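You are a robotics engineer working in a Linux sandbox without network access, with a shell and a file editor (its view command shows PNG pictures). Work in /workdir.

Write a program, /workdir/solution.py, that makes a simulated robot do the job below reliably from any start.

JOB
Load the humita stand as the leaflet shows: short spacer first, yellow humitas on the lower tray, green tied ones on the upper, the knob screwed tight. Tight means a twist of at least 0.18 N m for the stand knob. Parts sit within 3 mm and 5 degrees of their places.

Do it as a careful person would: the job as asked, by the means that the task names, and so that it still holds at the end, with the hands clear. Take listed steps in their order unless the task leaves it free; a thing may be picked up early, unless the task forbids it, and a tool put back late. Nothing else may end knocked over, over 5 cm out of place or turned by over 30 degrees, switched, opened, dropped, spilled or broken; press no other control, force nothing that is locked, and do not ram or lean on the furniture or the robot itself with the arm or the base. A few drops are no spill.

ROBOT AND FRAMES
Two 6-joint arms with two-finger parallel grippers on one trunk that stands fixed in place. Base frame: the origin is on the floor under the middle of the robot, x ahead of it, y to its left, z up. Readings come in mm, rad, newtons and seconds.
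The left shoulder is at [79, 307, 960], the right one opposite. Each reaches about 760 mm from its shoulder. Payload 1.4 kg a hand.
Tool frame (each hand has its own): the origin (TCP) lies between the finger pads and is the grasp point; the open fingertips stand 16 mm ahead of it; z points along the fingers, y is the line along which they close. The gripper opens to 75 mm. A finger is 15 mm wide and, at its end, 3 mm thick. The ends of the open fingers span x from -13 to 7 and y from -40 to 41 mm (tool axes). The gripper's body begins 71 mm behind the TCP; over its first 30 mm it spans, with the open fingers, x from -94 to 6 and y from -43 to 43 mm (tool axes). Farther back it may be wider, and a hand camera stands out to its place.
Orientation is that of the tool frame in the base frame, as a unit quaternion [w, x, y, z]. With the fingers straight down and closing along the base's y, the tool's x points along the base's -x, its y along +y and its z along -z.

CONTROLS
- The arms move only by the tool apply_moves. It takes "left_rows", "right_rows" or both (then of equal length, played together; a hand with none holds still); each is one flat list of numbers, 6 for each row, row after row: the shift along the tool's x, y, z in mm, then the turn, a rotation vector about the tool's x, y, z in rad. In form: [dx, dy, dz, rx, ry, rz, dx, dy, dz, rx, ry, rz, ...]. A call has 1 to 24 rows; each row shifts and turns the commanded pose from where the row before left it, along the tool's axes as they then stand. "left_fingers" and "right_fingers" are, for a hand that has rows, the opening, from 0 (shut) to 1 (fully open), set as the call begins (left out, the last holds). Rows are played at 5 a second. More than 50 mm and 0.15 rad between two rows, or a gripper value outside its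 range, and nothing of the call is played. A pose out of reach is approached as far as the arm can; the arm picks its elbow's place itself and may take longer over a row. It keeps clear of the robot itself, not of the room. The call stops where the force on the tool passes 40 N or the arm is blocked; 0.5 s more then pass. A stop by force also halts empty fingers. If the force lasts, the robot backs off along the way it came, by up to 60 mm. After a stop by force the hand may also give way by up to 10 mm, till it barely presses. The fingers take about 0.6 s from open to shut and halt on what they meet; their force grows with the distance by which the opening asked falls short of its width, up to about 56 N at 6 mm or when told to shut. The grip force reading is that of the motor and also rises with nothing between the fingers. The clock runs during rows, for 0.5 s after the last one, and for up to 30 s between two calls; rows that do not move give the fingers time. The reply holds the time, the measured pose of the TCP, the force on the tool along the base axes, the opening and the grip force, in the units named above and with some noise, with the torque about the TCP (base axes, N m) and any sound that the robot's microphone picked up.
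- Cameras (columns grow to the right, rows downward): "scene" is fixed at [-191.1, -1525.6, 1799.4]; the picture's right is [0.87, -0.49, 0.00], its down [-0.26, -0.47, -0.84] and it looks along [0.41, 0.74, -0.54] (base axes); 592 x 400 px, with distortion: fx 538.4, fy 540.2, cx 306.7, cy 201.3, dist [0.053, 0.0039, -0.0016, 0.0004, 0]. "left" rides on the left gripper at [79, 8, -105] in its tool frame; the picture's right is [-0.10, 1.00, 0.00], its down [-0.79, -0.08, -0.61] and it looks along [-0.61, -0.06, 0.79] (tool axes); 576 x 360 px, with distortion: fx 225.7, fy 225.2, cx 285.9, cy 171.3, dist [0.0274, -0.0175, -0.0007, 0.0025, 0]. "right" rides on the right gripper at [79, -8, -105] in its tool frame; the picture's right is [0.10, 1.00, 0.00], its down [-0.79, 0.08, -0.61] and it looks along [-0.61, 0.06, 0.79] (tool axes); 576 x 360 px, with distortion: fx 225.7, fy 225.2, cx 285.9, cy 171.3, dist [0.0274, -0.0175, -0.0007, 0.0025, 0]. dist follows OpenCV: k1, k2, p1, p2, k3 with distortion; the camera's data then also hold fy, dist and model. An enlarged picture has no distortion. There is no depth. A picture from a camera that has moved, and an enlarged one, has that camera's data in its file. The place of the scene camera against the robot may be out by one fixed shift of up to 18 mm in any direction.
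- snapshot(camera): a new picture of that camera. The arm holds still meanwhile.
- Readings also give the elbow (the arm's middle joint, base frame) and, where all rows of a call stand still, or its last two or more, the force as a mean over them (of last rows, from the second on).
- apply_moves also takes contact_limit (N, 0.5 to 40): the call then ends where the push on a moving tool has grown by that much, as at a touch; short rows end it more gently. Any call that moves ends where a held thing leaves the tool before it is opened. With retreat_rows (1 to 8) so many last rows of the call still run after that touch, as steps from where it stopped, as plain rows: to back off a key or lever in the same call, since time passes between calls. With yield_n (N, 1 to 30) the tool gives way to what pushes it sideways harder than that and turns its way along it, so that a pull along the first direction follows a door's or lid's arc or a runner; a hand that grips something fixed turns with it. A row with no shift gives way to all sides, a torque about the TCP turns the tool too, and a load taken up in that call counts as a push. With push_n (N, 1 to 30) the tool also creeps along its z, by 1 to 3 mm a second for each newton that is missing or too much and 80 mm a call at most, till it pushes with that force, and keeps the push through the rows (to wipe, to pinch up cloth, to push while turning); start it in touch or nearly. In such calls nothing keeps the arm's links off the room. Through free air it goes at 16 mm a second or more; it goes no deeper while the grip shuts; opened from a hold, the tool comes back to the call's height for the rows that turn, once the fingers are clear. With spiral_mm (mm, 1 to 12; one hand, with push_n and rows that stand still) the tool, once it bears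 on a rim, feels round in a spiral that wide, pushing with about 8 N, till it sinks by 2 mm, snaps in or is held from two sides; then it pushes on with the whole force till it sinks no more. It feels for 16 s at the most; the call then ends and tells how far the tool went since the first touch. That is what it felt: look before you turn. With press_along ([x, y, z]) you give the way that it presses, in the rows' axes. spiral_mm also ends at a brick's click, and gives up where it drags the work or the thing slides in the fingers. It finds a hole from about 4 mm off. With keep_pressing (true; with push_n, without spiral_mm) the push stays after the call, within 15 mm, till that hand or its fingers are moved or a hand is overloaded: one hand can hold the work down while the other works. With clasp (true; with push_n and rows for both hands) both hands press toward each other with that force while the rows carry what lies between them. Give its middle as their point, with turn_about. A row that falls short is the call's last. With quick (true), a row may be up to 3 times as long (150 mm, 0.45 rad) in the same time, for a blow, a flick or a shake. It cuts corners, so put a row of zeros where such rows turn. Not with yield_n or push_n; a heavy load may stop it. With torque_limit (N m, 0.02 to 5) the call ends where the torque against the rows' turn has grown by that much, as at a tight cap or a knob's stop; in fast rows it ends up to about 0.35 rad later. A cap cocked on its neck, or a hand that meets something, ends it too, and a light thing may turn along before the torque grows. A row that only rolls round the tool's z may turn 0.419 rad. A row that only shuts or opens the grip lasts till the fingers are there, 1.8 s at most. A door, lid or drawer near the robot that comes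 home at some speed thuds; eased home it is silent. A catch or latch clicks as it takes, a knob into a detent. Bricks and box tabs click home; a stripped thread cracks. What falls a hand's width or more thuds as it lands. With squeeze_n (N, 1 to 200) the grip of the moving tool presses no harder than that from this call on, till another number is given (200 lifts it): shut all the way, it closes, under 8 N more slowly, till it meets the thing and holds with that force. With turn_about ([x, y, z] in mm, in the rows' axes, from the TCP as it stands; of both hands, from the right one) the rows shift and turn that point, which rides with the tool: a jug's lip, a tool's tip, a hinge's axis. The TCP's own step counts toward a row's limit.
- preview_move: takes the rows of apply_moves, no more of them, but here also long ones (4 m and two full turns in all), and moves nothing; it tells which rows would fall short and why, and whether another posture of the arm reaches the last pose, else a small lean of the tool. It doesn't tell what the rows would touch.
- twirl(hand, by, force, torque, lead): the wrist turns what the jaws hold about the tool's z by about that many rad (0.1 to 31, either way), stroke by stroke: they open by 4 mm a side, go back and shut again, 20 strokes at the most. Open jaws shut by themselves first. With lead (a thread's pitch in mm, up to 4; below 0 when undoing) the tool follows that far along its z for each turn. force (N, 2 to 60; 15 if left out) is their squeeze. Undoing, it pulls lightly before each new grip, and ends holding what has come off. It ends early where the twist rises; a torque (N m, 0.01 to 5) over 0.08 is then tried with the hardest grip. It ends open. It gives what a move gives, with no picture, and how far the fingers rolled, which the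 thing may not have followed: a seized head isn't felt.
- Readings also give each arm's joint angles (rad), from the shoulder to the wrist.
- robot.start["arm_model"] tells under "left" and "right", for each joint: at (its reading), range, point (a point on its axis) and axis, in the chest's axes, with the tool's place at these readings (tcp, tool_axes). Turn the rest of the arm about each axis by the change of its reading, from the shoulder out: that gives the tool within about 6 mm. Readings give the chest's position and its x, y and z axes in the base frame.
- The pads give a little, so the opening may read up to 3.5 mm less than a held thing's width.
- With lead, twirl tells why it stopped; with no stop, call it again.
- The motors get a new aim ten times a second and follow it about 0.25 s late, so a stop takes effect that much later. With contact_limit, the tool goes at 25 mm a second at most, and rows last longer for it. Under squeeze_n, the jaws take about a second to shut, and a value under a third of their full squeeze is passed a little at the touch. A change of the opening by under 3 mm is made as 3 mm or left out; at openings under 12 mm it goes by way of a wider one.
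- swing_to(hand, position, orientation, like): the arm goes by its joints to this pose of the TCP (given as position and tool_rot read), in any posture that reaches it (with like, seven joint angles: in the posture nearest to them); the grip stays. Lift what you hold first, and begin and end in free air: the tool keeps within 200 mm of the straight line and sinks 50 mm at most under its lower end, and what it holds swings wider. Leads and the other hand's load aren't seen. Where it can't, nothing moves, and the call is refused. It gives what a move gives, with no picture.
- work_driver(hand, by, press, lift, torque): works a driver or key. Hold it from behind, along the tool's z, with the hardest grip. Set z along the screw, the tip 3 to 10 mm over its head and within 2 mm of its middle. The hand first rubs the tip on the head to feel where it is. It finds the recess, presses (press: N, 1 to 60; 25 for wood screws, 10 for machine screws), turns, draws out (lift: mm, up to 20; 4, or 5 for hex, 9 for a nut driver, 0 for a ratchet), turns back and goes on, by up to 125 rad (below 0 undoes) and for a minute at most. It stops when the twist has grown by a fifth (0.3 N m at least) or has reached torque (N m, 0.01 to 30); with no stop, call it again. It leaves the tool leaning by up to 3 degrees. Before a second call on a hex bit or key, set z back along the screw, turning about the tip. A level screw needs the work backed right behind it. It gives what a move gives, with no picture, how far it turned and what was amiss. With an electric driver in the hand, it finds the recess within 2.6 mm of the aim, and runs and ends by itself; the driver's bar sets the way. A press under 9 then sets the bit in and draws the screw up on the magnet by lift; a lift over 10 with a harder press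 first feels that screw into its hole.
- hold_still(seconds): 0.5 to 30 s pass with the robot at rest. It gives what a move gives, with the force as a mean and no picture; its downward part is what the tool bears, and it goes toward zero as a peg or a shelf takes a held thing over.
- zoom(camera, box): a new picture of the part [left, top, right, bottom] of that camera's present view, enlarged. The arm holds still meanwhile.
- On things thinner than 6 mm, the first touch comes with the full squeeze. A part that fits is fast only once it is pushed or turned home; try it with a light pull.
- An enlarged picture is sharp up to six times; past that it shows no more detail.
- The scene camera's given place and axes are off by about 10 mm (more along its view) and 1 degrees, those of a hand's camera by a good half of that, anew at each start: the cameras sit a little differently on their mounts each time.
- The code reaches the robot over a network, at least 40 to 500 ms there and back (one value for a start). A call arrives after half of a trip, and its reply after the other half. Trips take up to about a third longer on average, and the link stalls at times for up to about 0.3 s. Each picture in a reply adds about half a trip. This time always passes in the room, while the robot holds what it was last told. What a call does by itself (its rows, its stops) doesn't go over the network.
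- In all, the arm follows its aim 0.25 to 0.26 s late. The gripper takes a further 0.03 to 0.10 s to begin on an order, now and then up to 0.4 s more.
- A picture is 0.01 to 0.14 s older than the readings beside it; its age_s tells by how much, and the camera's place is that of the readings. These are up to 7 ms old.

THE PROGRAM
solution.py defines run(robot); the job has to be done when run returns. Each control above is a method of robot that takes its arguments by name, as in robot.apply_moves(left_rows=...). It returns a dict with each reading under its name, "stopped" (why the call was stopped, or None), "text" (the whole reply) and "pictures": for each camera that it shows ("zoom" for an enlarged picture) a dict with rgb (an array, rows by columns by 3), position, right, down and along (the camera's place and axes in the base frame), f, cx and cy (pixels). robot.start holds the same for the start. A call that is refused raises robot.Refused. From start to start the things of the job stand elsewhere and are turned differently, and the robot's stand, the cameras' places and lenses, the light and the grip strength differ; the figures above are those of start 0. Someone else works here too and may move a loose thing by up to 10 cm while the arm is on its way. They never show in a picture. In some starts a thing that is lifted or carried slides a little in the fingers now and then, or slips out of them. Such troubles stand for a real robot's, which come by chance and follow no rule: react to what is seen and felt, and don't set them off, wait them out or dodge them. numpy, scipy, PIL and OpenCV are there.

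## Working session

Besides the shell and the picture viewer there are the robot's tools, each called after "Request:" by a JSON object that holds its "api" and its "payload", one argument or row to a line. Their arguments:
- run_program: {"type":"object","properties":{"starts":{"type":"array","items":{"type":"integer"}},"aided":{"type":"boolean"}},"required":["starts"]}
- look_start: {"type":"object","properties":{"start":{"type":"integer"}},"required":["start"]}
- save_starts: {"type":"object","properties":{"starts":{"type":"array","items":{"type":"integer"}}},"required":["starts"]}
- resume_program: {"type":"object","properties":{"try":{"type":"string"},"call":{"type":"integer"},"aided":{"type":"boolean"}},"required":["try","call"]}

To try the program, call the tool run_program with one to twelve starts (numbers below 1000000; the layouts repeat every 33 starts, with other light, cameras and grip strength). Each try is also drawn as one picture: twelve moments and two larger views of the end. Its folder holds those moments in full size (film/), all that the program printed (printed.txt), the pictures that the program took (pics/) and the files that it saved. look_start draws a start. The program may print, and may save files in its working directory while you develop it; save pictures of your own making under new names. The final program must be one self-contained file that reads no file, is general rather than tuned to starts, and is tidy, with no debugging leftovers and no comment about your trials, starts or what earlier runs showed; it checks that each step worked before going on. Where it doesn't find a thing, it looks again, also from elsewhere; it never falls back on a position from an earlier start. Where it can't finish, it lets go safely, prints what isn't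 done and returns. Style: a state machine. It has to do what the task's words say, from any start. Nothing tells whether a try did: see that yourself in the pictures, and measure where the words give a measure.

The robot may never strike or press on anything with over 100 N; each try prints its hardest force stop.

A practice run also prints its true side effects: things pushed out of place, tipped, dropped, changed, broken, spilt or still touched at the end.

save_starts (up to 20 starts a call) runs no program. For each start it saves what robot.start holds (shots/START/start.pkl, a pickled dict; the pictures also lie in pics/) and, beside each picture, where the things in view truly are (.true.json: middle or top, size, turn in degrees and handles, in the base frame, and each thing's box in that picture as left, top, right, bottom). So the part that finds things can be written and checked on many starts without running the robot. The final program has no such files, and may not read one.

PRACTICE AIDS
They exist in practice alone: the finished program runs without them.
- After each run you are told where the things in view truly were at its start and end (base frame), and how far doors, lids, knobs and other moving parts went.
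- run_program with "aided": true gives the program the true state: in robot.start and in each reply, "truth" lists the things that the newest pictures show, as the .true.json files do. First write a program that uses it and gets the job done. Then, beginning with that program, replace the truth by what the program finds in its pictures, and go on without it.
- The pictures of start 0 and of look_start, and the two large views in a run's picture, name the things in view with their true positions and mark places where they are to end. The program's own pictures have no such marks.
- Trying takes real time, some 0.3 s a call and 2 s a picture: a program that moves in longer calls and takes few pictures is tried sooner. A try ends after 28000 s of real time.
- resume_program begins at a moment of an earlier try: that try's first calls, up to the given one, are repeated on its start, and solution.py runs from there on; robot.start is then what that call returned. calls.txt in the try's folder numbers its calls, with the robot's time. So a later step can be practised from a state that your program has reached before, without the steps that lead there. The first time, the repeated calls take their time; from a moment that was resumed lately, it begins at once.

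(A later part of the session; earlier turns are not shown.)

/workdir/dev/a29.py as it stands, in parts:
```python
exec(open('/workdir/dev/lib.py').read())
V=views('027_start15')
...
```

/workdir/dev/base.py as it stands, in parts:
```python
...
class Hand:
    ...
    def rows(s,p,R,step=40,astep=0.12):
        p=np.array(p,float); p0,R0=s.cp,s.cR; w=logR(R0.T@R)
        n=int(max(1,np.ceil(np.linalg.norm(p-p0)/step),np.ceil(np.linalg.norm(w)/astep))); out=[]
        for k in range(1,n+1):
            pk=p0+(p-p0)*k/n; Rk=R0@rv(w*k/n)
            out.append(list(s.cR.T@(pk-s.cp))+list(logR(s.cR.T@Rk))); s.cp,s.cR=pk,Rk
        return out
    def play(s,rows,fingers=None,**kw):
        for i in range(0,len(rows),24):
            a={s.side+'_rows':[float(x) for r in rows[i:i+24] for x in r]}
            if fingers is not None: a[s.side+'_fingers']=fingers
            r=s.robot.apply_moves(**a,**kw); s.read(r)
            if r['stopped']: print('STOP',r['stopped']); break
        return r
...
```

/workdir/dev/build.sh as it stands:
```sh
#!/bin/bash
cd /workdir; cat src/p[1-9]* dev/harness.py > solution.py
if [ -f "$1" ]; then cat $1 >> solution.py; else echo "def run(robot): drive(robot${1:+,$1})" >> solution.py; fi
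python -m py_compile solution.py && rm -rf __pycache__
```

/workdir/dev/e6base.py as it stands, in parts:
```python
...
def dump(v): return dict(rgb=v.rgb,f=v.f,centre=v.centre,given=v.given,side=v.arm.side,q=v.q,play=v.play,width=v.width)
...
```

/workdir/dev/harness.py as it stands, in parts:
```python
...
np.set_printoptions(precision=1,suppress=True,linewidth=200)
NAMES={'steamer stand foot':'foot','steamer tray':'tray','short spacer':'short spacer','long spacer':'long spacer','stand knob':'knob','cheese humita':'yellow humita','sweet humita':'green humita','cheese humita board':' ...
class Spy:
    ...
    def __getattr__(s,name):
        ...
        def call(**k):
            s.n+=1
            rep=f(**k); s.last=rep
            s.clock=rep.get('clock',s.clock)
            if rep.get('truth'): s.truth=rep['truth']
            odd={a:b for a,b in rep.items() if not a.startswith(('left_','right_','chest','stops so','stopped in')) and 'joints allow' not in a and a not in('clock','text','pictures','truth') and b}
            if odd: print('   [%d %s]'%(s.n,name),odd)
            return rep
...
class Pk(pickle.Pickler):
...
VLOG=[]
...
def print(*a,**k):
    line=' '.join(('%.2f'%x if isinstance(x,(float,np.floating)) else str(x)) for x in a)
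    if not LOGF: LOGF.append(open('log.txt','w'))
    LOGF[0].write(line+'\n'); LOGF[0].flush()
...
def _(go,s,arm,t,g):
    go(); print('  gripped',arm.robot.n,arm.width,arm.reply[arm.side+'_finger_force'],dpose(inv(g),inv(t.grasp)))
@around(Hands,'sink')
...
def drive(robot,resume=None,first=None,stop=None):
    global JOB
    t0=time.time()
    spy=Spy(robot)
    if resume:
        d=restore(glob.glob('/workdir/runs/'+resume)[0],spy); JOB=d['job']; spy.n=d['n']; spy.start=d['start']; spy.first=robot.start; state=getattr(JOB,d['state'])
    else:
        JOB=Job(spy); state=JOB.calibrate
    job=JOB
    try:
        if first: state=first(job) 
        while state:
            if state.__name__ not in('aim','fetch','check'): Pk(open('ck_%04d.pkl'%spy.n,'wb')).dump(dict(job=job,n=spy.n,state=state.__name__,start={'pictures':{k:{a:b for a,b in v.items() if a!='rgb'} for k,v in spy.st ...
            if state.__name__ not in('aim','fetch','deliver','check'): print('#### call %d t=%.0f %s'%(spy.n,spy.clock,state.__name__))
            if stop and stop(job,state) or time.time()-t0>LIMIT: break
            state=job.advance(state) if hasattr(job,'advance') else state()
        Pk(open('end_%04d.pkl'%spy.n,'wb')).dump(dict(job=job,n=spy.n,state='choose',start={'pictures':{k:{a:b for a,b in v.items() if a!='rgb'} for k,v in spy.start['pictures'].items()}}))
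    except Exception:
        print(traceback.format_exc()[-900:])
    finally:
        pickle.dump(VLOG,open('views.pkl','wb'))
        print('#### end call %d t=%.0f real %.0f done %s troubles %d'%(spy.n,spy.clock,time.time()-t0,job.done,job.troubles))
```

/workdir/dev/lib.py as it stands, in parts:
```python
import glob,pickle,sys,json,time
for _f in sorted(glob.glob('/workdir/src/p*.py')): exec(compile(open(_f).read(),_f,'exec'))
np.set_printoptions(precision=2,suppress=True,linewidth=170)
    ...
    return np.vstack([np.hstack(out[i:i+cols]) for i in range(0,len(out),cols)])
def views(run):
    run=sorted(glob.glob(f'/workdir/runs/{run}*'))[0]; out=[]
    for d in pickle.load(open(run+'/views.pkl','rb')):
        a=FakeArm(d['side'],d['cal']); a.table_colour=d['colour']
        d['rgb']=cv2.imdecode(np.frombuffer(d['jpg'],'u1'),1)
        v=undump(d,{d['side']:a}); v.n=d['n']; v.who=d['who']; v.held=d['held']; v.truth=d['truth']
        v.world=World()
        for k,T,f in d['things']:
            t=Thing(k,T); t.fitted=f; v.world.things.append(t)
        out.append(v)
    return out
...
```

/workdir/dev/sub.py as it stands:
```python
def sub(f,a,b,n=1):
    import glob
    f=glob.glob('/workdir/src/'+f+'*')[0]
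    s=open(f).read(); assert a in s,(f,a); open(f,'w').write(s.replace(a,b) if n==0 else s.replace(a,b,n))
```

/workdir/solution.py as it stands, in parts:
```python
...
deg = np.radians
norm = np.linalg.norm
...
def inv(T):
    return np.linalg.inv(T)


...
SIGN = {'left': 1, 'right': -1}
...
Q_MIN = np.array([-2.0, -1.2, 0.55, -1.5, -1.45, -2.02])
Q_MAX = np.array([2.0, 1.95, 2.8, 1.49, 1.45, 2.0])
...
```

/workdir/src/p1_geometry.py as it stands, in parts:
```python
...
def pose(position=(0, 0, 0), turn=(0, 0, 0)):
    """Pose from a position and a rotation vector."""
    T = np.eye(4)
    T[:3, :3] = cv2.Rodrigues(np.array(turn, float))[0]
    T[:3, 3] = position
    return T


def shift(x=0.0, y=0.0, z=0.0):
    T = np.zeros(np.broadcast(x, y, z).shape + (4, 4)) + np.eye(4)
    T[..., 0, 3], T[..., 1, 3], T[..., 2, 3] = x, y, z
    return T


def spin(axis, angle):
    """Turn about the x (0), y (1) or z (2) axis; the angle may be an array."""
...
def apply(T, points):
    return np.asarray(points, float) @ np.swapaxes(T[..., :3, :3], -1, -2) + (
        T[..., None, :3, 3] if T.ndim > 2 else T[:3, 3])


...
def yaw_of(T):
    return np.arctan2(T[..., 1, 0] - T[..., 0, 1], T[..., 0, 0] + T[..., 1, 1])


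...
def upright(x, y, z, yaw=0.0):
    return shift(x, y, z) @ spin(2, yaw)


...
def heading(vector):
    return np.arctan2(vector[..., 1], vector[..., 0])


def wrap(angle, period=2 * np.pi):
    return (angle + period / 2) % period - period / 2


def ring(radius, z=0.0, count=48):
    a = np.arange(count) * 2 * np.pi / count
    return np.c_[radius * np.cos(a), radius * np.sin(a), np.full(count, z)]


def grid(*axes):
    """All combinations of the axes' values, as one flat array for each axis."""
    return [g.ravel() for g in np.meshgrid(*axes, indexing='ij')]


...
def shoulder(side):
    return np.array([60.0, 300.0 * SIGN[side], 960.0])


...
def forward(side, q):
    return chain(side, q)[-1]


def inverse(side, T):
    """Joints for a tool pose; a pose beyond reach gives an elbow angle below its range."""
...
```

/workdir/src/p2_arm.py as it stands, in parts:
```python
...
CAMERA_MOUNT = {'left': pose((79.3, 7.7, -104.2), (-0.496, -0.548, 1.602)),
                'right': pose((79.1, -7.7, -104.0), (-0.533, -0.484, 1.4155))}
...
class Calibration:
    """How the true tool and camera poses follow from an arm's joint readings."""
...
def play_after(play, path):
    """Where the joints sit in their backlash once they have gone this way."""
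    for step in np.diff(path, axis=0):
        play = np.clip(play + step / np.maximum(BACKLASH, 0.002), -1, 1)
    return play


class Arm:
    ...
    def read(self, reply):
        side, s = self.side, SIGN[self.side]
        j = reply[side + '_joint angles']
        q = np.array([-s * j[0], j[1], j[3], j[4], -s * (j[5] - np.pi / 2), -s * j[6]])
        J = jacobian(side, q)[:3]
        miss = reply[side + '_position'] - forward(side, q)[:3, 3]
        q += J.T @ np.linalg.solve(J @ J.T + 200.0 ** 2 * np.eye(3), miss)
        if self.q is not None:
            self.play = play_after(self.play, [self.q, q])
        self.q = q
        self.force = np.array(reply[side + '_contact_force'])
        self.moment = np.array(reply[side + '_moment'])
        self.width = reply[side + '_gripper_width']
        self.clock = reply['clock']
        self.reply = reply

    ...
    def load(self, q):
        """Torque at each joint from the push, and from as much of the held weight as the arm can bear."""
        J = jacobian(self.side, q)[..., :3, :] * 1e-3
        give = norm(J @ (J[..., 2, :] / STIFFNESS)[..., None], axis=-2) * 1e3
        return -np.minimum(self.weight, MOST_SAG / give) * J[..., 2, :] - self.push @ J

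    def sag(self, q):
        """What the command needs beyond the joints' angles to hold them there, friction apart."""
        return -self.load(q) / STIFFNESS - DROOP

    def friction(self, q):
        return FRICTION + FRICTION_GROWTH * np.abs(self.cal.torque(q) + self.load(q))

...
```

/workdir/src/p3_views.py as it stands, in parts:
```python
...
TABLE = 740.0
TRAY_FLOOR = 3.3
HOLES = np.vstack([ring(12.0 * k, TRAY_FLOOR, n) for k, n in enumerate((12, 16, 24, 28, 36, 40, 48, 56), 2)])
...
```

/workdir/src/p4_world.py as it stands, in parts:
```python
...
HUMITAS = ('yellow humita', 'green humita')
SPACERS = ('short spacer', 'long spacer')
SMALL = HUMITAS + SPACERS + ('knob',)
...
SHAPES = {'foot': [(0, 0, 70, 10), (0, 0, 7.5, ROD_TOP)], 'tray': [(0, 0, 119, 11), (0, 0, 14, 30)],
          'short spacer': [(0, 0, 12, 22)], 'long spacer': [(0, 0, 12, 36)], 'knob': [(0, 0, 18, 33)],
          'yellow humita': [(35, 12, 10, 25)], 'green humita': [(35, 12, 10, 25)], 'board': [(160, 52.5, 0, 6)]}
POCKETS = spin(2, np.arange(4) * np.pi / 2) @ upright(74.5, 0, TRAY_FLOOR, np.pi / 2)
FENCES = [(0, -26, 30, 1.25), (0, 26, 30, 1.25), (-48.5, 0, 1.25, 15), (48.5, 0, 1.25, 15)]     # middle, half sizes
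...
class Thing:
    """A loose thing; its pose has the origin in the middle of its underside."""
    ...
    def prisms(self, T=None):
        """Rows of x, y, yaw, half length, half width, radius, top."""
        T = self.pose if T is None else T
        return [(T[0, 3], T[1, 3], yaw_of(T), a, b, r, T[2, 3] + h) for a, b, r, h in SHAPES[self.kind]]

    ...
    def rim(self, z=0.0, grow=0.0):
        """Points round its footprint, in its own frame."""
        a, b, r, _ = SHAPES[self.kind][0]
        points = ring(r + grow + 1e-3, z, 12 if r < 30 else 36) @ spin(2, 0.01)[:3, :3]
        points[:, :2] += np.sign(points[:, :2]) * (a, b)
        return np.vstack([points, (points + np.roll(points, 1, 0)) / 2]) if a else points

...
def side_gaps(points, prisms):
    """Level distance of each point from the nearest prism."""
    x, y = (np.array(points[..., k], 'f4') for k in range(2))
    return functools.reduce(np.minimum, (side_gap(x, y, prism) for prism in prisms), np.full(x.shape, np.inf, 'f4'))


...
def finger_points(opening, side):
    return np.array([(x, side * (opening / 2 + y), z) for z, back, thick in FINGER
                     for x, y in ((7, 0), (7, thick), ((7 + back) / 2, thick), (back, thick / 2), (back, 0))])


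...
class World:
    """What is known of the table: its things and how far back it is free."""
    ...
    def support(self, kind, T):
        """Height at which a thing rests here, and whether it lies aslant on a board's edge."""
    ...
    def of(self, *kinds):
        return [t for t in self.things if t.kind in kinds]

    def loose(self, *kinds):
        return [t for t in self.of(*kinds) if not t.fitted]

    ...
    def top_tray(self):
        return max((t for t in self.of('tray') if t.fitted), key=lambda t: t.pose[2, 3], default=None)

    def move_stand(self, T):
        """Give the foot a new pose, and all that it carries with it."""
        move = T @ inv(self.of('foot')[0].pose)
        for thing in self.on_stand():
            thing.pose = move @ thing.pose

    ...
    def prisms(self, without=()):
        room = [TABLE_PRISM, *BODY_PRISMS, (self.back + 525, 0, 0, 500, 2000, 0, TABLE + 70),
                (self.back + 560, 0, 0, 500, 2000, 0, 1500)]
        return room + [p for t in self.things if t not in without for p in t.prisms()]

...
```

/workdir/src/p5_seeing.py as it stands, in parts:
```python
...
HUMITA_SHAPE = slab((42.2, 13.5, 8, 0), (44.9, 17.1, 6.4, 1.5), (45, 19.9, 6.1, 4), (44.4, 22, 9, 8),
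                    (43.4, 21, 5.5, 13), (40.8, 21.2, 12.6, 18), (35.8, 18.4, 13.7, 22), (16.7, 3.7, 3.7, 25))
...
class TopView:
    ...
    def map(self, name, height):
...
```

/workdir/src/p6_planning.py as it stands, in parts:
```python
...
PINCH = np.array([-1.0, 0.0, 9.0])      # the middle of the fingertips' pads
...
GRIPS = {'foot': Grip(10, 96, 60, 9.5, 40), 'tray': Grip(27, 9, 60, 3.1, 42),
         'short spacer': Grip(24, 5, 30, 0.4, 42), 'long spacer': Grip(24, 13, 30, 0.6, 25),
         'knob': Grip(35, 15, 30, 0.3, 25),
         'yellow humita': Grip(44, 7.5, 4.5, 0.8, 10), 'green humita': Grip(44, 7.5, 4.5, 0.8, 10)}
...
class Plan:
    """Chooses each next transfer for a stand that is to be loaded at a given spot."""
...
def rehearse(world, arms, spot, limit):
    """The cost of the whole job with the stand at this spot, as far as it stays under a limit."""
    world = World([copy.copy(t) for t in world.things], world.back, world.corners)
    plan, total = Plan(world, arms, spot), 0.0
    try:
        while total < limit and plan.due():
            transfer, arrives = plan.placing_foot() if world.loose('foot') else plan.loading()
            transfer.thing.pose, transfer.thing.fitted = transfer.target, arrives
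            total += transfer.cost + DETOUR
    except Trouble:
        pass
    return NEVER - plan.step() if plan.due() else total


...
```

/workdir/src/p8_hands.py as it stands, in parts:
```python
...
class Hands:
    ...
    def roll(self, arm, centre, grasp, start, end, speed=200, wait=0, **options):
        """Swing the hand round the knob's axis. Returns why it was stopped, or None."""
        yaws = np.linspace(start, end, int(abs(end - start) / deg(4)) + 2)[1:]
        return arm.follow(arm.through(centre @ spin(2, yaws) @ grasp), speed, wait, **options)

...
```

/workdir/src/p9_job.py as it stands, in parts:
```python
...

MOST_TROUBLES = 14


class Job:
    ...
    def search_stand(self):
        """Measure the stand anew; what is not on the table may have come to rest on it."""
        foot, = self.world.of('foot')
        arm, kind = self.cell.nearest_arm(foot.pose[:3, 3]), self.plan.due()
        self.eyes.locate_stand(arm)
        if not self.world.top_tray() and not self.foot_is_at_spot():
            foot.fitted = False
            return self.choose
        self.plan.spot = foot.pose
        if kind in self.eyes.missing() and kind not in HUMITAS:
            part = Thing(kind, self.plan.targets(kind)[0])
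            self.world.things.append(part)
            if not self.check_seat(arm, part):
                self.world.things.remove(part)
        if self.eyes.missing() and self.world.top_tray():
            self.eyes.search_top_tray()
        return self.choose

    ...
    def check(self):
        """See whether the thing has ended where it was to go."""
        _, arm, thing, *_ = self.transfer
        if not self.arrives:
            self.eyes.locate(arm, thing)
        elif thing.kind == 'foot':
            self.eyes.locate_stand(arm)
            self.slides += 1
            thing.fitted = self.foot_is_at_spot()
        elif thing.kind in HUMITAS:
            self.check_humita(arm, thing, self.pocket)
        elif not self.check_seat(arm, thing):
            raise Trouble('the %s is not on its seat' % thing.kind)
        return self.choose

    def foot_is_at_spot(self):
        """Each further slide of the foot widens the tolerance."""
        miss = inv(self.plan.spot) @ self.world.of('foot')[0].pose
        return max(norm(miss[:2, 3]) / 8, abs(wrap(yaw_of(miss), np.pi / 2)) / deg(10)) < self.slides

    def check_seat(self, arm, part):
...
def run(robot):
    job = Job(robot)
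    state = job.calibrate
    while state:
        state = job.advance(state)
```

```bash
cd /workdir && cat > dev/mock.py <<'E'
"""Offline stand-in: python dev/mock.py LAYOUT [slip rate] [moves] -> /tmp/mock/LAYOUT/log.txt"""
import sys,os,json,glob
_ARGS=sys.argv[1:]
os.makedirs('/tmp/mock/'+_ARGS[0],exist_ok=True); os.chdir('/tmp/mock/'+_ARGS[0])
for _f in sorted(glob.glob('/workdir/src/p*.py'))+['/workdir/dev/harness.py']: exec(compile(open(_f).read(),_f,'exec'))
COL={'table':(92,138,133),'board':(222,160,100),'yellow humita':(222,186,84),'green humita':(140,150,62),'steel':(172,166,154),'knob':(44,44,46),'floor':(190,170,140)}
def box(l,w,z0,z1): return np.c_[tuple(grid((-l,l),(-w,w),(z0,z1)))].astype(float)
def cyl(r,z0,z1,n=40): return np.vstack([ring(r,z0,n),ring(r,z1,n)])
class Obj:
    def __init__(s,kind,T): s.kind,s.T,s.on,s.hand,s.turned=kind,T,None,None,0.0
class Mock:
    class Refused(Exception): pass
    def __init__(s,seed,slip,moves):
        s.rng=np.random.default_rng(seed); s.slip,s.moves=slip,moves; seen={}
        for f in glob.glob('/workdir/shots/%d/pics/*.true.json'%(seed%33)):
            for t in json.load(open(f))['things']:
                if t['name'] in NAMES: seen[t['name'],tuple(t['centre'])]=t
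        s.objs=[Obj(NAMES[t['name']],upright(*t['centre'][:2],TABLE,deg(t['yaw']))) for t in seen.values()]
        s.foot=next(o for o in s.objs if o.kind=='foot')
        for o in s.objs: s.rest(o)
        B=np.mean([o.T[:2,3] for o in s.objs if o.kind=='board'],0); s.table=(B[0]-100,B[0]+700,B[1]-720,B[1]+720)
        s.cal={k:Calibration(k,s.rng.normal(size=len(Calibration.SPREAD))*np.r_[[.3]*12,0,.15,.15,1,.7,.7,[.3]*18]) for k in SIGN}
        s.q={k:np.array([0.1*SIGN[k],0.13,1.75,1.26,0,0]) for k in SIGN}; s.cmd={k:forward(k,q) for k,q in s.q.items()}
        s.play={k:np.zeros(6) for k in SIGN}; s.width={k:75.0 for k in SIGN}; s.held={k:None for k in SIGN}; s.clock=0.0; s.mz=0.1
        s.start=s.reply(); s.start['pictures']={k:dict(f=225.7,cx=285.9,cy=171.3) for k in SIGN}
    def world(s):
        w=World([Thing(o.kind,o.T) for o in s.objs if o.kind=='board']); return w
    def stack(s): return sorted((o for o in s.objs if o.on is s.foot),key=lambda o:o.T[2,3])
    def rest(s,o):
        T=o.T; xy=T[:2,3]; st=s.stack(); trays=[t for t in st if t.kind=='tray' and t is not o]; yaw=yaw_of(T); o.on=None
        if o.kind in SPACERS+('tray','knob') and norm(xy-s.foot.T[:2,3])<6 and T[2,3]>TABLE+5:
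            z=st[-1].T[2,3]+SHAPES[st[-1].kind][-1][3] if st else TABLE+14
            if o.kind=='tray': yaw=yaw+np.clip(wrap(yaw_of(s.foot.T)-yaw,np.pi/2),-1,1)+s.rng.uniform(-.06,.06)
            if o.kind=='knob': z=max(z,TABLE+139.4-o.turned/6.283*1.25)
            o.T=upright(*s.foot.T[:2,3],z,yaw); o.on=s.foot
        elif trays and o.kind in SMALL and norm(xy-trays[-1].T[:2,3])<115 and T[2,3]>trays[-1].T[2,3]-5:
            o.T=upright(*xy,trays[-1].T[2,3]+TRAY_FLOOR,yaw); o.on=trays[-1]
        else:
            o.T=upright(*xy,s.world().support(o.kind,T)[0] if o.kind!='foot' else TABLE,yaw)
    def tool(s,k): return s.cal[k].tool(s.q[k],s.play[k])
    def reply(s,stopped=None):
        r=dict(clock=s.clock,stopped=stopped,text='',pictures={})
        for k,q in s.q.items():
            g=SIGN[k]; r[k+'_joint angles']=np.round([-g*q[0],q[1],0,q[2],q[3],np.pi/2-g*q[4],-g*q[5]],3); r[k+'_position']=forward(k,q)[:3,3].round(1)
            r[k+'_contact_force']=np.zeros(3); r[k+'_moment']=np.array([0,0,s.mz]); r[k+'_gripper_width']=s.width[k]; r[k+'_finger_force']=0.0
        return r
    def place(s,o,T):
        m=T@inv(o.T)
        for p in s.objs:
            if p.on is o: s.place(p,m@p.T)
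        o.T=T
    def step(s,k):
        arm=next(a for a in JOB.arms if a.side==k); q0=s.q[k]; eq=inverse(k,s.cmd[k]); eq[2]=max(eq[2],.3); q=q0
        for _ in range(3): e=eq-arm.sag(q); f=arm.friction(q)*s.rng.uniform(.9,1.02,6); q=np.clip(q0,e-f,e+f)
        s.q[k]=np.clip(q,Q_MIN-.2,Q_MAX+.05); s.play[k]=play_after(s.play[k],[q0,s.q[k]]); s.clock+=.2; o=s.held[k]; s.mz=.1
        if o:
            T=s.tool(k)@o.rel
            if o.kind=='foot': s.place(o,upright(*T[:2,3],TABLE,yaw_of(T)))
            elif o.kind=='knob' and norm(T[:2,3]-s.foot.T[:2,3])<6 and (T[2,3]<TABLE+141 or o.turned>2):
                o.turned=max(0,o.turned-wrap(yaw_of(T)-yaw_of(o.T))); o.T=upright(*s.foot.T[:2,3],TABLE+max(132,139.4-o.turned/6.283*1.25),yaw_of(T))
                s.mz=.1+max(0,np.degrees(o.turned)-7.4/1.25*360)*.011
            else:
                moved=norm(T[:3,3]-o.T[:3,3]); o.T=T
                if T[2,3]>TABLE+15 and s.rng.random()<s.slip*moved/400:
                    s.held[k]=None; s.width[k]=0.0; o.T=shift(*s.rng.normal(size=2)*6)@T@spin(2,s.rng.normal()*.2); s.rest(o); s.fallen(o); print('  ** slip',o.kind,o.T[:3,3])
                    return 'the held thing left the tool'
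    def fallen(s,o): pass
    def fingers(s,k,v):
        o=s.held[k]
        if o and v*75>GRIPS[o.kind].width:
            s.held[k]=None
            if o.kind!='foot': s.rest(o)
        elif o: return
        T=s.tool(k); s.width[k]=v*75
        for o in s.objs if v==0 else ():
            if o.kind=='board': continue
            p=apply(inv(o.T)@T,PINCH); h=SHAPES[o.kind][-1][3]
            if (abs(p[0])<40 and abs(p[1])<14 if o.kind in HUMITAS else norm(p[:2])<10) and 0<p[2]<h+3 and (o.kind=='foot')==(p[2]>80) and (o.on is not s.foot or o.kind=='knob'):
                if o.on is not s.foot and o.kind!='foot': o.T=shift(*-T[:2,1]*apply(inv(T),apply(o.T,(0,0,p[2])))[1])@o.T
                if o.kind in HUMITAS: o.T=o.T@spin(2,wrap(heading(T[:3,1])-yaw_of(o.T),np.pi/2))
                o.rel=inv(T)@o.T; o.on=None; s.held[k]=o; s.width[k]=GRIPS[o.kind].width-.5; break
    def apply_moves(s,left_rows=None,right_rows=None,left_fingers=None,right_fingers=None,**opt):
        k='left' if left_rows else 'right'; rows=np.reshape(left_rows or right_rows,(-1,6)); v=left_fingers if left_rows else right_fingers
        assert 1<=len(rows)<=24 and norm(rows[:,:3],axis=1).max()<=50 and norm(rows[:,3:],axis=1).max()<=.15 and np.isfinite(rows).all()
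        if v is not None: s.fingers(k,v)
        for r in rows:
            s.cmd[k]=s.cmd[k]@pose(r[:3],r[3:]); why=s.step(k)
            if why: s.cmd[k]=forward(k,s.q[k]); return s.reply(why)
        s.clock+=.8; t=JOB.transfer
        if t and len(rows)>8 and not s.held[k] and s.rng.random()<s.moves:
            o=min(s.objs,key=lambda o:norm(o.T[:3,3]-t.thing.pose[:3,3])+1e3*(o.kind=='board'))
            for _ in range(30 if o.on is None else 0):
                d=np.r_[s.rng.uniform(-70,70,2),0]; T=shift(*d)@o.T@spin(2,s.rng.normal()*.3); rim=apply(T,Thing(o.kind,T).rim())
                if side_gaps(rim,[Thing(p.kind,p.T).prisms()[0] for p in s.objs if p is not o and p.on is None and (p.kind!='board' or o.kind in('tray','foot'))]+[(s.foot.T[0,3],s.foot.T[1,3],0,0,0,120*(o is not s.foot))]).min()>5 and rim[:,0].min()>s.table[0] and min(norm(T[:3,3]-shoulder(a)) for a in SIGN)<690:
                    s.place(o,T); o is s.foot or s.rest(o); print('  ** moved',o.kind,d); break
        return s.reply()
    def swing_to(s,hand,position,orientation,like=None):
        s.cmd[hand]=pose(position,Rotation.from_quat(np.roll(orientation,-1)).as_rotvec()); s.step(hand); return s.reply()
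    def zoom(s,camera,box):
        z=576/(box[2]-box[0]); f=225.7*z; c=(np.array([285.9,171.3])-box[:2])*z; G=forward(camera,s.q[camera])@CAMERA_MOUNT[camera]; s.clock+=.6
        r=s.reply(); r['pictures']={'zoom':dict(rgb=s.render(camera,f,c),f=f,cx=c[0],cy=c[1],position=G[:3,3],right=G[:3,0],down=G[:3,1],along=G[:3,2])}; return r
    def render(s,k,f,c):
        C=s.tool(k)@s.cal[k].mount; eye=C[:3,3]; B=inv(C); im=np.empty((360,576,3),'u1'); im[:]=COL['floor']
        def poly(P,col,shade=1.0):
            p=apply(B,P)
            if p[:,2].max()<12: return
            if p[:,2].min()<10:
                a,b=p[p[:,2]>=10][:,None],p[p[:,2]<10][None]; p=np.vstack([a[:,0],(a+(b-a)*((a[...,2:]-10)/(a[...,2:]-b[...,2:]))).reshape(-1,3)])
            uv=cv2.convexHull((c+f*p[:,:2]/p[:,2:]).astype('f4'))
            if np.abs(uv).max()>3000:
                n,uv=cv2.intersectConvexConvex(uv,np.array([(-9,-9),(600,-9),(600,400),(-9,400)],'f4'))
                if uv is None or len(uv)<3: return
            m=uv.reshape(-1,2).mean(0); d=uv.reshape(-1,2)-m; uv=m+d*np.maximum(0,1-.5/(norm(d,axis=1,keepdims=True)+1e-6))
            cv2.fillConvexPoly(im,np.round(uv*16).astype('i4'),tuple(float(x*shade) for x in col),cv2.LINE_AA,4)
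        x0,x1,y0,y1=s.table; poly(np.c_[tuple(grid((x0,x1),(y0,y1),[TABLE]))],COL['table']); S=COL['steel']; items=[]
        def rod(T,z0):
            if z0<128:
                for j,F in enumerate(T@spin(2,np.arange(4)*np.pi/2)):
                    if apply(inv(F),eye)[0]>5: poly(apply(F,[(5,y,z) for y in(-5,5) for z in(z0,128)]),S,.55+.2*(j%2))
                poly(apply(T,np.vstack([box(5,5,128,128),box(4,4,130,130)])),S,1.2)
            poly(apply(T,cyl(4,max(z0,130),144)),S,.68); poly(apply(T,np.vstack([ring(4,144),ring(3,146)])),S,.9); poly(apply(T,ring(3,146)),S,1.25)
        def draw(o):
            T=o.T
            if o.kind=='board': poly(apply(T,box(160,52.5,0,6)),COL['board'])
            elif o.kind=='foot': poly(apply(T,cyl(70,0,10)),S)
            elif o.kind in HUMITAS: poly(apply(T,HUMITA_SHAPE),COL[o.kind])
            elif o.kind=='knob': poly(apply(T,cyl(10.7,0,17)),COL['knob']); poly(apply(T,np.vstack([cyl(17.6,17,30),ring(15,33)])),COL['knob'])
            elif o.kind in SPACERS:
                h=SHAPES[o.kind][0][3]; e=h*(apply(inv(T),eye)[2]>h/2); poly(apply(T,cyl(12,0,h)),(100,128,130)); poly(apply(T,ring(12.2,e)),S,1.1); poly(apply(T,ring(7.6,e)),(40,62,62))
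            else:
                poly(apply(T,cyl(118,0,8,72)),S); h=ring(2.2,0,8)
                for p in HOLES if norm(eye-T[:3,3])<750 else (): poly(apply(T,p+h),(60,60,58))
                for P in T@POCKETS:
                    for x,y,a,b in FENCES: poly(apply(P@shift(x,y),box(a,b,0,8)),S,.82)
        def hub(T): poly(apply(T,cyl(13.5,3,30)),S,.8); poly(apply(T,ring(13.5,30)),S,1.1); poly(apply(T,box(5.5,5.5,30,30)),(50,50,50))
        on=[o for o in s.objs if norm(o.T[:2,3]-s.foot.T[:2,3])<6 and o is not s.foot and o.T[2,3]<TABLE+146]
        for o in s.objs:
            flat=o.kind in('board','foot','tray'); z=o.T[2,3]-TABLE; far=-norm(o.T[:2,3]-eye[:2]); lev=0 if z<12 else z-TRAY_FLOOR*(o.kind in HUMITAS)
            items.append((round(lev/8),not flat,far,draw,(o,)))
            if o.kind=='tray': items.append((round(lev/8),True,far,hub,(o.T,)))
        top=max([10]+[o.T[2,3]-TABLE+SHAPES[o.kind][-1][3] for o in on])
        if top<146: items.append((max(round(o.T[2,3]-TABLE)/8 for o in on+[s.foot])+.6,True,0,rod,(s.foot.T,top)))
        for it in sorted(items,key=lambda i:i[:3]): it[3](*it[4])
        for g in(1,-1): poly(apply(s.tool(k),finger_points(s.width[k],g)),(48,50,52))
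        return np.clip(cv2.GaussianBlur(im,(0,0),.7)+s.rng.normal(size=im.shape).astype('f4')*2,0,255).astype('u1')
    def verdict(s):
        out=[]
        for o in s.objs:
            if o.kind in HUMITAS and o.on:
                X=min((inv(o.on.T@P)@o.T for P in POCKETS),key=lambda X:norm(X[:2,3])); out.append('%s%.0f %.1f'%(o.kind[0],o.on.T[2,3]-TABLE,norm(X[:2,3])))
        print('#### stack',[o.kind for o in s.stack()],out,'knob',[round(np.degrees(o.turned)-7.4/1.25*360) for o in s.objs if o.kind=='knob'])
if os.path.exists('/workdir/dev/mock_extra.py'): exec(open('/workdir/dev/mock_extra.py').read())
LIMIT=1e9; Pk.dump=lambda *a:None
M=Mock(int(_ARGS[0]),*map(float,(_ARGS[1:]+['0','0'])[:2])); drive(M); M.verdict()
import resource; print('#### cpu %.0f rss %d'%(time.process_time(),resource.getrusage(0).ru_maxrss//1024))
E
export OMP_NUM_THREADS=1 OPENBLAS_NUM_THREADS=1; (timeout 500 python dev/mock.py 6 & timeout 500 python dev/mock.py 14 0.15 0.03; wait); tail -50 /tmp/mock/6/log.txt | cut -c1-180
```

```text
  tray 523 [ 0.  -0.2 -0. ] [0. 0. 0.] 188 z 36.0 tilt 0.0
#### call 523 t=913 choose
Trouble: no way to move the yellow humita
#### call 523 t=913 recover
#### call 525 t=916 survey
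  things bo(418,244) bo(406,-251) tr*(554,43) fo*(554,43) sh*(554,43) tr(616,-321) ye(357,58) ye(425,454) ye(417,174) ye(419,284) gr(378,-418) gr(407,-290) gr(427,-129) gr(407,-212
#### call 550 t=953 search_stand
  tray 552 [-0.   0.2  0.1] [ 0. -0.  0.] 151 z 36.0 tilt 0.0
#### call 552 t=956 choose
Trouble: no way to move the yellow humita
#### call 552 t=956 recover
#### call 554 t=960 survey
  things bo(418,244) bo(406,-251) tr*(554,43) fo*(554,43) sh*(554,43) tr(616,-321) ye(357,58) ye(425,454) ye(417,174) ye(419,283) gr(378,-418) gr(407,-290) gr(427,-129) gr(407,-212
#### call 579 t=996 search_stand
  tray 581 [ 0.  -0.2 -0.1] [0. 0. 0.] 188 z 36.0 tilt 0.0
#### call 581 t=1000 choose
Trouble: no way to move the yellow humita
#### call 581 t=1000 recover
#### call 583 t=1003 survey
  things bo(418,244) bo(406,-251) tr*(554,43) fo*(554,43) sh*(554,43) tr(616,-321) ye(357,58) ye(425,454) ye(417,174) ye(419,283) gr(378,-418) gr(407,-290) gr(427,-129) gr(407,-212
#### call 608 t=1040 search_stand
  tray 610 [-0.   0.2  0.1] [ 0. -0. -0.] 149 z 36.0 tilt 0.0
#### call 610 t=1043 choose
Trouble: no way to move the yellow humita
#### call 610 t=1043 recover
#### call 612 t=1047 survey
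  things bo(418,244) bo(406,-251) tr*(554,43) fo*(554,43) sh*(554,43) tr(616,-321) ye(357,58) ye(425,454) ye(417,174) ye(419,284) gr(378,-418) gr(407,-289) gr(427,-129) gr(407,-212
#### call 637 t=1083 search_stand
  tray 639 [ 0.  -0.2 -0.1] [-0. -0. -0.] 188 z 36.0 tilt 0.0
#### call 639 t=1087 choose
Trouble: no way to move the yellow humita
#### call 639 t=1087 recover
#### call 641 t=1090 survey
  things bo(418,244) bo(406,-251) tr*(554,43) fo*(554,43) sh*(554,43) tr(616,-321) ye(357,58) ye(425,454) ye(417,174) ye(419,283) gr(378,-418) gr(407,-290) gr(427,-129) gr(407,-212
#### call 666 t=1127 search_stand
  tray 668 [-0.   0.2  0.1] [ 0. -0. -0.] 152 z 36.0 tilt 0.0
#### call 668 t=1130 choose
Trouble: no way to move the yellow humita
#### call 668 t=1130 recover
#### call 670 t=1134 survey
  things bo(418,244) bo(406,-251) tr*(554,43) fo*(554,43) sh*(554,43) tr(616,-321) ye(357,58) ye(425,454) ye(417,174) ye(419,284) gr(378,-418) gr(407,-289) gr(427,-129) gr(407,-212
#### call 695 t=1170 search_stand
  tray 697 [ 0.  -0.2 -0.1] [ 0.  0. -0.] 189 z 36.0 tilt 0.0
#### call 697 t=1174 choose
Trouble: no way to move the yellow humita
#### call 697 t=1174 finish
Not done: yellow humita, long spacer, tray, green humita, knob, tightening the knob
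#### end call 700 t=1181 real 137 done False troubles 15
#### stack ['short spacer', 'tray'] [] knob [-2131]
#### cpu 135 rss 297
```

```bash
cd /workdir && grep -E "^==|Trouble|things|\*\*|EXC|####.*(end|stack|cpu)" /tmp/mock/6/log.txt | cut -c1-260| head -14; echo; grep -E "^==|Trouble|\*\*|EXC|Error|####.*(end|stack|cpu)" /tmp/mock/14/log.txt | cut -c1-200| head -80
```

```text
  things bo(418,244) bo(406,-251) tr(622,290) tr(616,-321) fo(623,19) ye(357,58) ye(425,454) ye(417,174) ye(419,284) gr(378,-418) gr(407,-290) gr(427,-129) gr(407,-212) kn(437,40) lo(593,-108) sh(696,-116) missing [] spot [522.  24.]
== aside knob right tilt 25 cost 0.3 from [437.1  39.7 739.9] to [365. -60. 740.] yaw 0
== foot left tilt 50 cost 0.2 from [623.4  19.2 740.5] to [522.  24. 740.] yaw 5
== foot right tilt 40 cost 0.0 from [563.5   1.8 740. ] to [522.  24. 740.] yaw 5
== foot right tilt 45 cost 0.1 from [557.4  50.9 740. ] to [522.  24. 740.] yaw 5
== foot right tilt 40 cost 0.1 from [551.3  49.7 740. ] to [522.  24. 740.] yaw 5
== foot right tilt 45 cost 0.1 from [555.   41.4 740. ] to [522.  24. 740.] yaw 5
== foot right tilt 45 cost 0.1 from [551.4  54.  740. ] to [522.  24. 740.] yaw 5
== short spacer right tilt 45 cost 0.2 from [ 695.7 -116.4  739.8] to [554.   42.7 754. ] yaw 17
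== tray left tilt 40 cost 0.0 from [622.3 290.5 740. ] to [554.   42.7 776. ] yaw 4
Trouble: no way to move the yellow humita
  things bo(418,244) bo(406,-251) tr*(554,43) fo*(554,43) sh*(554,43) tr(616,-321) ye(357,58) ye(425,454) ye(417,174) ye(419,284) gr(378,-418) gr(407,-290) gr(427,-129) gr(407,-212) kn(365,-60) lo(593,-108) missing [] spot [554.1  42.6]
Trouble: no way to move the yellow humita
  things bo(418,244) bo(406,-251) tr*(554,43) fo*(554,43) sh*(554,43) tr(616,-321) ye(357,58) ye(425,454) ye(417,174) ye(419,284) gr(378,-418) gr(407,-289) gr(427,-129) gr(407,-212) kn(365,-60) lo(593,-108) missing [] spot [554.1  42.7]

== foot left tilt 45 cost 0.1 from [547.1 -37.3 740.5] to [530. -64. 740.] yaw -14
== foot right tilt 40 cost 0.1 from [565.5 -98.3 740. ] to [530. -64. 740.] yaw -14
  ** moved foot [45.  18.5  0. ]
Trouble: the rod is not where it was
  ** moved foot [27.  54.1  0. ]
== foot right tilt 40 cost 0.1 from [609.7 -32.6 740.4] to [530. -64. 740.] yaw -14
  ** moved foot [-59.9 -15.1   0. ]
Trouble: the foot is not where it was
  ** moved foot [-24.7 -56.7   0. ]
== foot left tilt 40 cost 0.1 from [571.3   2.1 740. ] to [530. -64. 740.] yaw -14
Trouble: the foot is not where it was
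== foot right tilt 35 cost 0.1 from [552.  -50.6 740.5] to [530. -64. 740.] yaw -14
== foot left tilt 45 cost 0.0 from [560.4 -57.2 740. ] to [530. -64. 740.] yaw -14
== foot right tilt 35 cost 0.1 from [562.  -93.5 740. ] to [530. -64. 740.] yaw -14
  ** moved foot [-9.6 41.2  0. ]
Trouble: the foot is not where it was
== foot right tilt 35 cost 0.1 from [552.7 -52.3 740.5] to [530. -64. 740.] yaw -14
== short spacer left tilt 45 cost 0.0 from [579.5 119.8 739.9] to [559.5 -56.2 754. ] yaw 17
== tray right tilt 40 cost 0.0 from [ 578.3 -325.6  739.9] to [559.5 -56.2 776. ] yaw -13
== yellow humita right tilt 45 cost 2.3 from [403.9 116.1 745.5] to [631.7 -74.8 779.3] yaw 75
== yellow humita left tilt 35 cost 0.3 from [361.4 232.3 745.9] to [578.3  15.9 779.3] yaw -15
== yellow humita left tilt 50 cost 1.0 from [330.8 402.5 746. ] to [ 540.8 -128.2  779.4] yaw -15
  ** slip yellow humita [550.8 -33.2 779.3]
Trouble: the yellow humita is not in the hand
Trouble: no way to move the yellow humita
  ** moved tray [-46.9  -2.2   0. ]
Trouble: no way to move the yellow humita
Trouble: no way to move the yellow humita
Trouble: no way to move the yellow humita
  ** moved tray [13.9  9.4  0. ]
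  ** moved tray [ -5.5 -65.6   0. ]
Trouble: no way to move the yellow humita
  ** moved tray [61.6 69.9  0. ]
Trouble: no way to move the yellow humita
Trouble: no way to move the yellow humita
Trouble: no way to move the yellow humita
  ** moved tray [ 51.6 -56.3   0. ]
  ** moved yellow humita [ 59.4 -11.1   0. ]
Trouble: no way to move the yellow humita
== yellow humita left tilt 50 cost 1.2 from [543.2 160.9 740. ] to [ 540.8 -128.3  779.3] yaw 165
== yellow humita right tilt 15 cost 0.6 from [ 544.2 -130.4  779.3] to [ 540.9 -128.2  779.3] yaw 165
== yellow humita left tilt 40 cost 0.9 from [548.8 137.6 740. ] to [487.4 -37.5 779.3] yaw 75
Trouble: the yellow humita is not where it was
#### end call 1098 t=1859 real 267 done False troubles 15
#### stack ['short spacer', 'tray'] ['y36 0.2', 'y36 0.5', 'y36 1.5', 'y36 53.3'] knob [-2131]
#### cpu 264 rss 361
```

```bash
cd /workdir && python - <<'E'
import sys,glob; sys.path.insert(0,'dev')
from sub import sub
s=open('dev/mock.py').read()
s=s.replace("if o.kind=='foot': s.place(o,upright(*T[:2,3],TABLE,yaw_of(T)))","if o.kind=='foot':\n                if arm.push.any(): s.place(o,upright(*T[:2,3],TABLE,yaw_of(T)))\n                else: s.q[k]=q0")
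s=s.replace("if t and len(rows)>8 and not s.held[k] and s.rng.random()<s.moves:","if t and not t.thing.fitted and len(rows)>8 and not s.held[k] and s.rng.random()<s.moves:")
s=s.replace("o.T=upright(*xy,trays[-1].T[2,3]+TRAY_FLOOR,yaw); o.on","d=xy-trays[-1].T[:2,3]; xy=xy-d+d/norm(d)*max(norm(d),62)\n            o.T=upright(*xy,trays[-1].T[2,3]+TRAY_FLOOR,yaw); o.on")
open('dev/mock.py','w').write(s)
sub('p9','''    def foot_is_at_spot(self):
        """Each further slide of the foot widens the tolerance."""
        miss = inv(self.plan.spot) @ self.world.of('foot')[0].pose
        return max(norm(miss[:2, 3]) / 8, abs(wrap(yaw_of(miss), np.pi / 2)) / deg(10)) < self.slides
''','''    def check_foot(self):
        """The foot is well placed if the job can be done from where it stands about as well as was planned."""
        foot, = self.world.of('foot')
        miss = inv(self.plan.spot) @ foot.pose
        foot.fitted = True
        if max(norm(miss[:2, 3]) / 4, abs(wrap(yaw_of(miss), np.pi / 2)) / deg(5)) > 1:
            here, planned = (rehearse(self.world, self.arms, spot, 130) for spot in (foot.pose, self.plan.spot))
            foot.fitted = here < planned + 2 * self.slides or self.slides >= MOST_SLIDES
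''')
sub('p9',"            thing.fitted = self.foot_is_at_spot()\n","            self.check_foot()\n")
sub('p9',"""        if not self.world.top_tray() and not self.foot_is_at_spot():
            foot.fitted = False
            return self.choose
""","""        if not self.world.top_tray():
            self.check_foot()
        if not foot.fitted:
            return self.choose
""")
sub('p9',"MOST_TROUBLES = 14\n","MOST_TROUBLES = 14\nMOST_SLIDES = 5\n")
sub('p6',"""    plan, total = Plan(world, arms, spot), 0.0
""","""    plan, total = Plan(world, arms, spot), 0.0
    if not world.loose('foot'):
        world.move_stand(spot)
""")
E
export OMP_NUM_THREADS=1 OPENBLAS_NUM_THREADS=1; (timeout 570 python dev/mock.py 6 & timeout 570 python dev/mock.py 14 0.15 0.03; wait); for s in 6 14; do grep -E "^==|Trouble|\*\*|EXC|Error|####.*(end|stack|cpu)|seated|gap" /tmp/mock/$s/log.txt | cut -c1-150| head -70; done
```

```text
== aside knob right tilt 25 cost 0.3 from [437.1  39.7 739.9] to [365. -60. 740.] yaw 0
== foot left tilt 50 cost 0.2 from [623.4  19.2 740.5] to [522.  24. 740.] yaw 5
== short spacer right tilt 45 cost 0.2 from [ 695.7 -116.4  739.8] to [528.3  21.3 754. ] yaw 15
== tray right tilt 40 cost 0.0 from [ 615.8 -320.9  740. ] to [528.3  21.2 776. ] yaw 30
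== yellow humita left tilt 35 cost 0.3 from [416.7 174.5 745.9] to [590.9  61.8 779.3] yaw 123
== yellow humita right tilt 30 cost 0.2 from [357.   58.1 741.6] to [568.9 -41.4 779.4] yaw 33
== yellow humita left tilt 20 cost 0.0 from [418.6 283.5 745.9] to [465.8 -19.1 779.4] yaw -57
== yellow humita left tilt 10 cost 0.1 from [425.4 454.4 740. ] to [487.9  83.9 779.3] yaw 33
== long spacer right tilt 35 cost 0.8 from [ 592.7 -107.7  739.9] to [528.4  21.3 806. ] yaw -15
== tray left tilt 40 cost 0.0 from [622.3 290.5 740. ] to [528.2  21.3 842. ] yaw -58
== green humita left tilt 40 cost 0.5 from [ 427.4 -129.4  746.1] to [592.9  58.5 845.3] yaw -60
== green humita right tilt 30 cost 0.2 from [ 407.  -289.5  745.9] to [565.7 -43.2 845.3] yaw 30
== green humita right tilt 0 cost 0.5 from [ 406.6 -211.6  745.9] to [463.9 -16.  845.4] yaw -60
== green humita right tilt 35 cost 0.5 from [ 378.4 -418.4  745.1] to [491.1  85.8 845.4] yaw 30
== knob left tilt 30 cost 0.0 from [364.6 -60.2 739.9] to [528.3  21.2 872. ] yaw 32
  knob gap 7.13 (np.float64(1.0), np.float64(0.6214285714285714)) 
  knob gap 7.14 (np.float64(1.0), np.float64(0.6214285714285714)) 
  seated 5.80 of 5.71 now +0 free 0.10 0.30 False
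  seated 5.80 of 5.71 now +4 free 0.10 0.34 False
  seated 5.80 of 5.71 now +8 free 0.10 0.39 True
  knob gap -0.07 (np.float64(1.0), np.float64(0.6357142857142857)) 
#### end call 532 t=1102 real 62 done True troubles 0
#### stack ['short spacer', 'tray', 'long spacer', 'tray', 'knob'] ['y36 0.3', 'y36 0.2', 'y36 0.7', 'y36 0.2', 'g102 0.8', 'g102 0.2', 'g102 0.4', 'g
#### cpu 62 rss 284
== foot left tilt 45 cost 0.1 from [547.1 -37.3 740.5] to [530. -64. 740.] yaw -14
== short spacer left tilt 45 cost 0.0 from [579.5 119.8 739.9] to [533.2 -67.4 754. ] yaw 15
  ** slip short spacer [571.4 113.8 740. ]
Trouble: the short spacer is not in the hand
== short spacer left tilt 45 cost 0.0 from [573.9 115.6 739.9] to [533.1 -67.4 754. ] yaw 1
== tray right tilt 40 cost 0.0 from [ 578.3 -325.6  739.9] to [533.1 -67.4 776. ] yaw 30
== yellow humita left tilt 45 cost 1.0 from [489.4 148.6 740. ] to [598.4 -31.3 779.3] yaw 119
== yellow humita right tilt 20 cost 0.1 from [403.8 116.1 745.5] to [ 569.1 -132.7  779.3] yaw 29
== yellow humita left tilt 30 cost 0.4 from [361.4 232.2 745.9] to [497.1  -2.2 779.3] yaw 29
== yellow humita left tilt 30 cost 0.3 from [330.8 402.6 746. ] to [ 467.9 -103.3  779.4] yaw -61
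== long spacer right tilt 25 cost 0.0 from [327.7  63.2 739.9] to [533.2 -67.4 806. ] yaw -30
== tray left tilt 45 cost 0.0 from [578.5 374.6 739.9] to [533.1 -67.4 842. ] yaw -60
== green humita left tilt 50 cost 2.4 from [ 364.6 -193.7  745.9] to [598.1 -31.1 845.3] yaw 119
== green humita right tilt 20 cost 0.1 from [ 342.3 -282.8  745.9] to [ 569.4 -132.4  845.4] yaw 29
== green humita right tilt 25 cost 0.1 from [ 352.3 -104.2  746. ] to [496.9  -2.3 845.2] yaw 29
== green humita right tilt 5 cost 0.2 from [ 307.7 -410.3  743.9] to [ 468.  -103.6  845.2] yaw 119
== knob right tilt 30 cost 0.1 from [383.9 -12.7 739.9] to [533.1 -67.4 872. ] yaw 30
  knob gap 6.71 (np.float64(1.0), np.float64(0.6285714285714286)) 
  knob gap 6.69 (np.float64(1.0), np.float64(0.6285714285714286)) 
  seated 5.60 of 5.35 now +0 free 0.10 0.25 False
  seated 5.60 of 5.35 now +4 free 0.10 0.26 False
  seated 5.60 of 5.35 now +8 free 0.10 0.31 False
  seated 5.60 of 5.35 now +12 free 0.10 0.35 False
  seated 5.60 of 5.35 now +16 free 0.10 0.40 True
  knob gap -0.16 (np.float64(1.0), np.float64(0.6357142857142857)) 
#### end call 577 t=1158 real 67 done True troubles 1
#### stack ['short spacer', 'tray', 'long spacer', 'tray', 'knob'] ['y36 0.6', 'y36 0.4', 'y36 0.3', 'y36 0.4', 'g102 0.0', 'g102 0.8', 'g102 0.1', 'g
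#### cpu 67 rss 287
```

```bash
cd /workdir && python - <<'E'
s=open('dev/harness.py').read()
s=s.replace("VLOG=[]\n","class _VL:\n    def append(s,d):\n        with open('views.pkl','ab') as f: pickle.dump([d],f)\nVLOG=_VL()\n")
s=s.replace("        pickle.dump(VLOG,open('views.pkl','wb'))\n","")
s=s.replace("print('#### call %d t=%.0f %s'%(spy.n,spy.clock,state.__name__))","print('#### call %d t=%.0f real %.0f cpu %.0f %s'%(spy.n,spy.clock,time.time()-t0,time.process_time(),state.__name__))")
open('dev/harness.py','w').write(s)
s=open('dev/lib.py').read()
s=s.replace("def views(run):\n    run=sorted(glob.glob(f'/workdir/runs/{run}*'))[0]; out=[]\n    for d in pickle.load(open(run+'/views.pkl','rb')):\n","""def vlog(run):
    f=open((run if run[0]=='/' else (glob.glob(f'/workdir/runs/{run}') or sorted(glob.glob(f'/workdir/runs/{run}*')))[0])+'/views.pkl','rb'); out=[]
    while True:
        try: out+=pickle.load(f)
        except (EOFError,pickle.UnpicklingError): return out
def views(run,keep=lambda d:True):
    out=[]
    for d in filter(keep,vlog(run)):
""")
open('dev/lib.py','w').write(s)
s=open('dev/mock.py').read()
s=s.replace("os.chdir('/tmp/mock/'+_ARGS[0])\n","os.chdir('/tmp/mock/'+_ARGS[0]); os.system('rm -f *')\n")
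open('dev/mock.py','w').write(s)
E
export OMP_NUM_THREADS=1 OPENBLAS_NUM_THREADS=1; (timeout 570 python dev/mock.py 15 0.3 0.05 & timeout 570 python dev/mock.py 9 0.4 0.03; wait); for s in 15 9; do grep -E "Trouble|\*\*|EXC|Error|####.*(end|stack|cpu [0-9]* rss)|Not" /tmp/mock/$s/log.txt | cut -c1-150| head -50; done; rm -rf runs/00* runs/01*; dev/build.sh
```

```text
  ** moved green humita [ -4.1 -20.2   0. ]
  ** slip short spacer [557.8 131.3 740. ]
Trouble: the short spacer is not in the hand
  ** moved knob [-5.2 57.7  0. ]
Trouble: the foot is not in the hand
  ** moved foot [-47.4 -29.    0. ]
Trouble: the foot is not where it was
  ** moved foot [38.3  6.7  0. ]
Trouble: the rod is not where it was
  ** moved foot [ -9. -32.   0.]
  ** moved foot [ 54.3 -26.2   0. ]
Trouble: the foot is not in the hand
  ** moved foot [ 18.9 -19.    0. ]
  ** moved foot [ 8.  37.4  0. ]
  ** moved foot [ 6.1 45.7  0. ]
Trouble: the foot is not in the hand
  ** moved foot [ 54.3 -13.    0. ]
Trouble: the foot is not where it was
  ** slip short spacer [601.8 111.9 740. ]
Trouble: the short spacer is not in the hand
  ** moved yellow humita [-33.8  30.9   0. ]
  ** moved green humita [-29.6   1.    0. ]
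  ** moved green humita [-5.  52.8  0. ]
Trouble: cannot find the short spacer
  ** moved green humita [ 51.3 -38.3   0. ]
  ** moved green humita [-32.4  -4.1   0. ]
  ** moved green humita [-19.4  -2.3   0. ]
Trouble: cannot find the short spacer
  ** moved green humita [ 21.8 -11.7   0. ]
  ** moved green humita [ 29.3 -11.5   0. ]
  ** moved green humita [ 39.4 -67.5   0. ]
  ** moved foot [-12.8  20.1   0. ]
Trouble: the rod is not where it was
  ** moved foot [ 11.3 -58.4   0. ]
Trouble: cannot find the short spacer
  ** moved yellow humita [-2.2 50.7  0. ]
Trouble: cannot find the short spacer
Trouble: cannot find the short spacer
Trouble: cannot find the short spacer
Not done: short spacer, tray, yellow humita, long spacer, tray, green humita, knob, tightening the knob
#### end call 1063 t=1841 real 311 done False troubles 15
#### stack [] [] knob [-2131]
#### cpu 307 rss 328
  ** slip long spacer [ 385.8 -239.6  746. ]
Trouble: the long spacer is not in the hand
  ** slip short spacer [548.5 -31.2 740. ]
Trouble: the short spacer is not in the hand
  ** moved short spacer [62.1 45.1  0. ]
Trouble: the short spacer is not where it was
  ** moved short spacer [ 13.8 -70.    0. ]
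Trouble: the short spacer is not where it was
  ** moved short spacer [ 2.1 53.   0. ]
Trouble: the short spacer is not where it was
  ** moved tray [ 48.8 -45.3   0. ]
Trouble: the tray is not where it was
  ** slip yellow humita [481.5 100.1 740. ]
Trouble: the yellow humita is not in the hand
  ** moved yellow humita [-49.4  13.3   0. ]
  ** slip long spacer [ 466.3 -189.7  779.3]
Trouble: the long spacer is not in the hand
Trouble: cannot find the long spacer
Trouble: cannot find the long spacer
  ** moved green humita [  0.4 -18.    0. ]
Trouble: cannot find the long spacer
Trouble: cannot find the long spacer
Trouble: cannot find the long spacer
Trouble: cannot find the long spacer
Trouble: cannot find the long spacer
Not done: long spacer, tray, green humita, knob, tightening the knob
#### end call 1101 t=1881 real 203 done False troubles 15
#### stack ['short spacer', 'tray'] ['y36 0.4', 'y36 0.3', 'y36 0.2', 'y36 0.1'] knob [-2131]
#### cpu 198 rss 322/workdir/src/p3_views.py:97: RuntimeWarning: overflow encountered in square
  return spots, np.exp(-(away[::2, ::2] / 2.2) ** 2)
```

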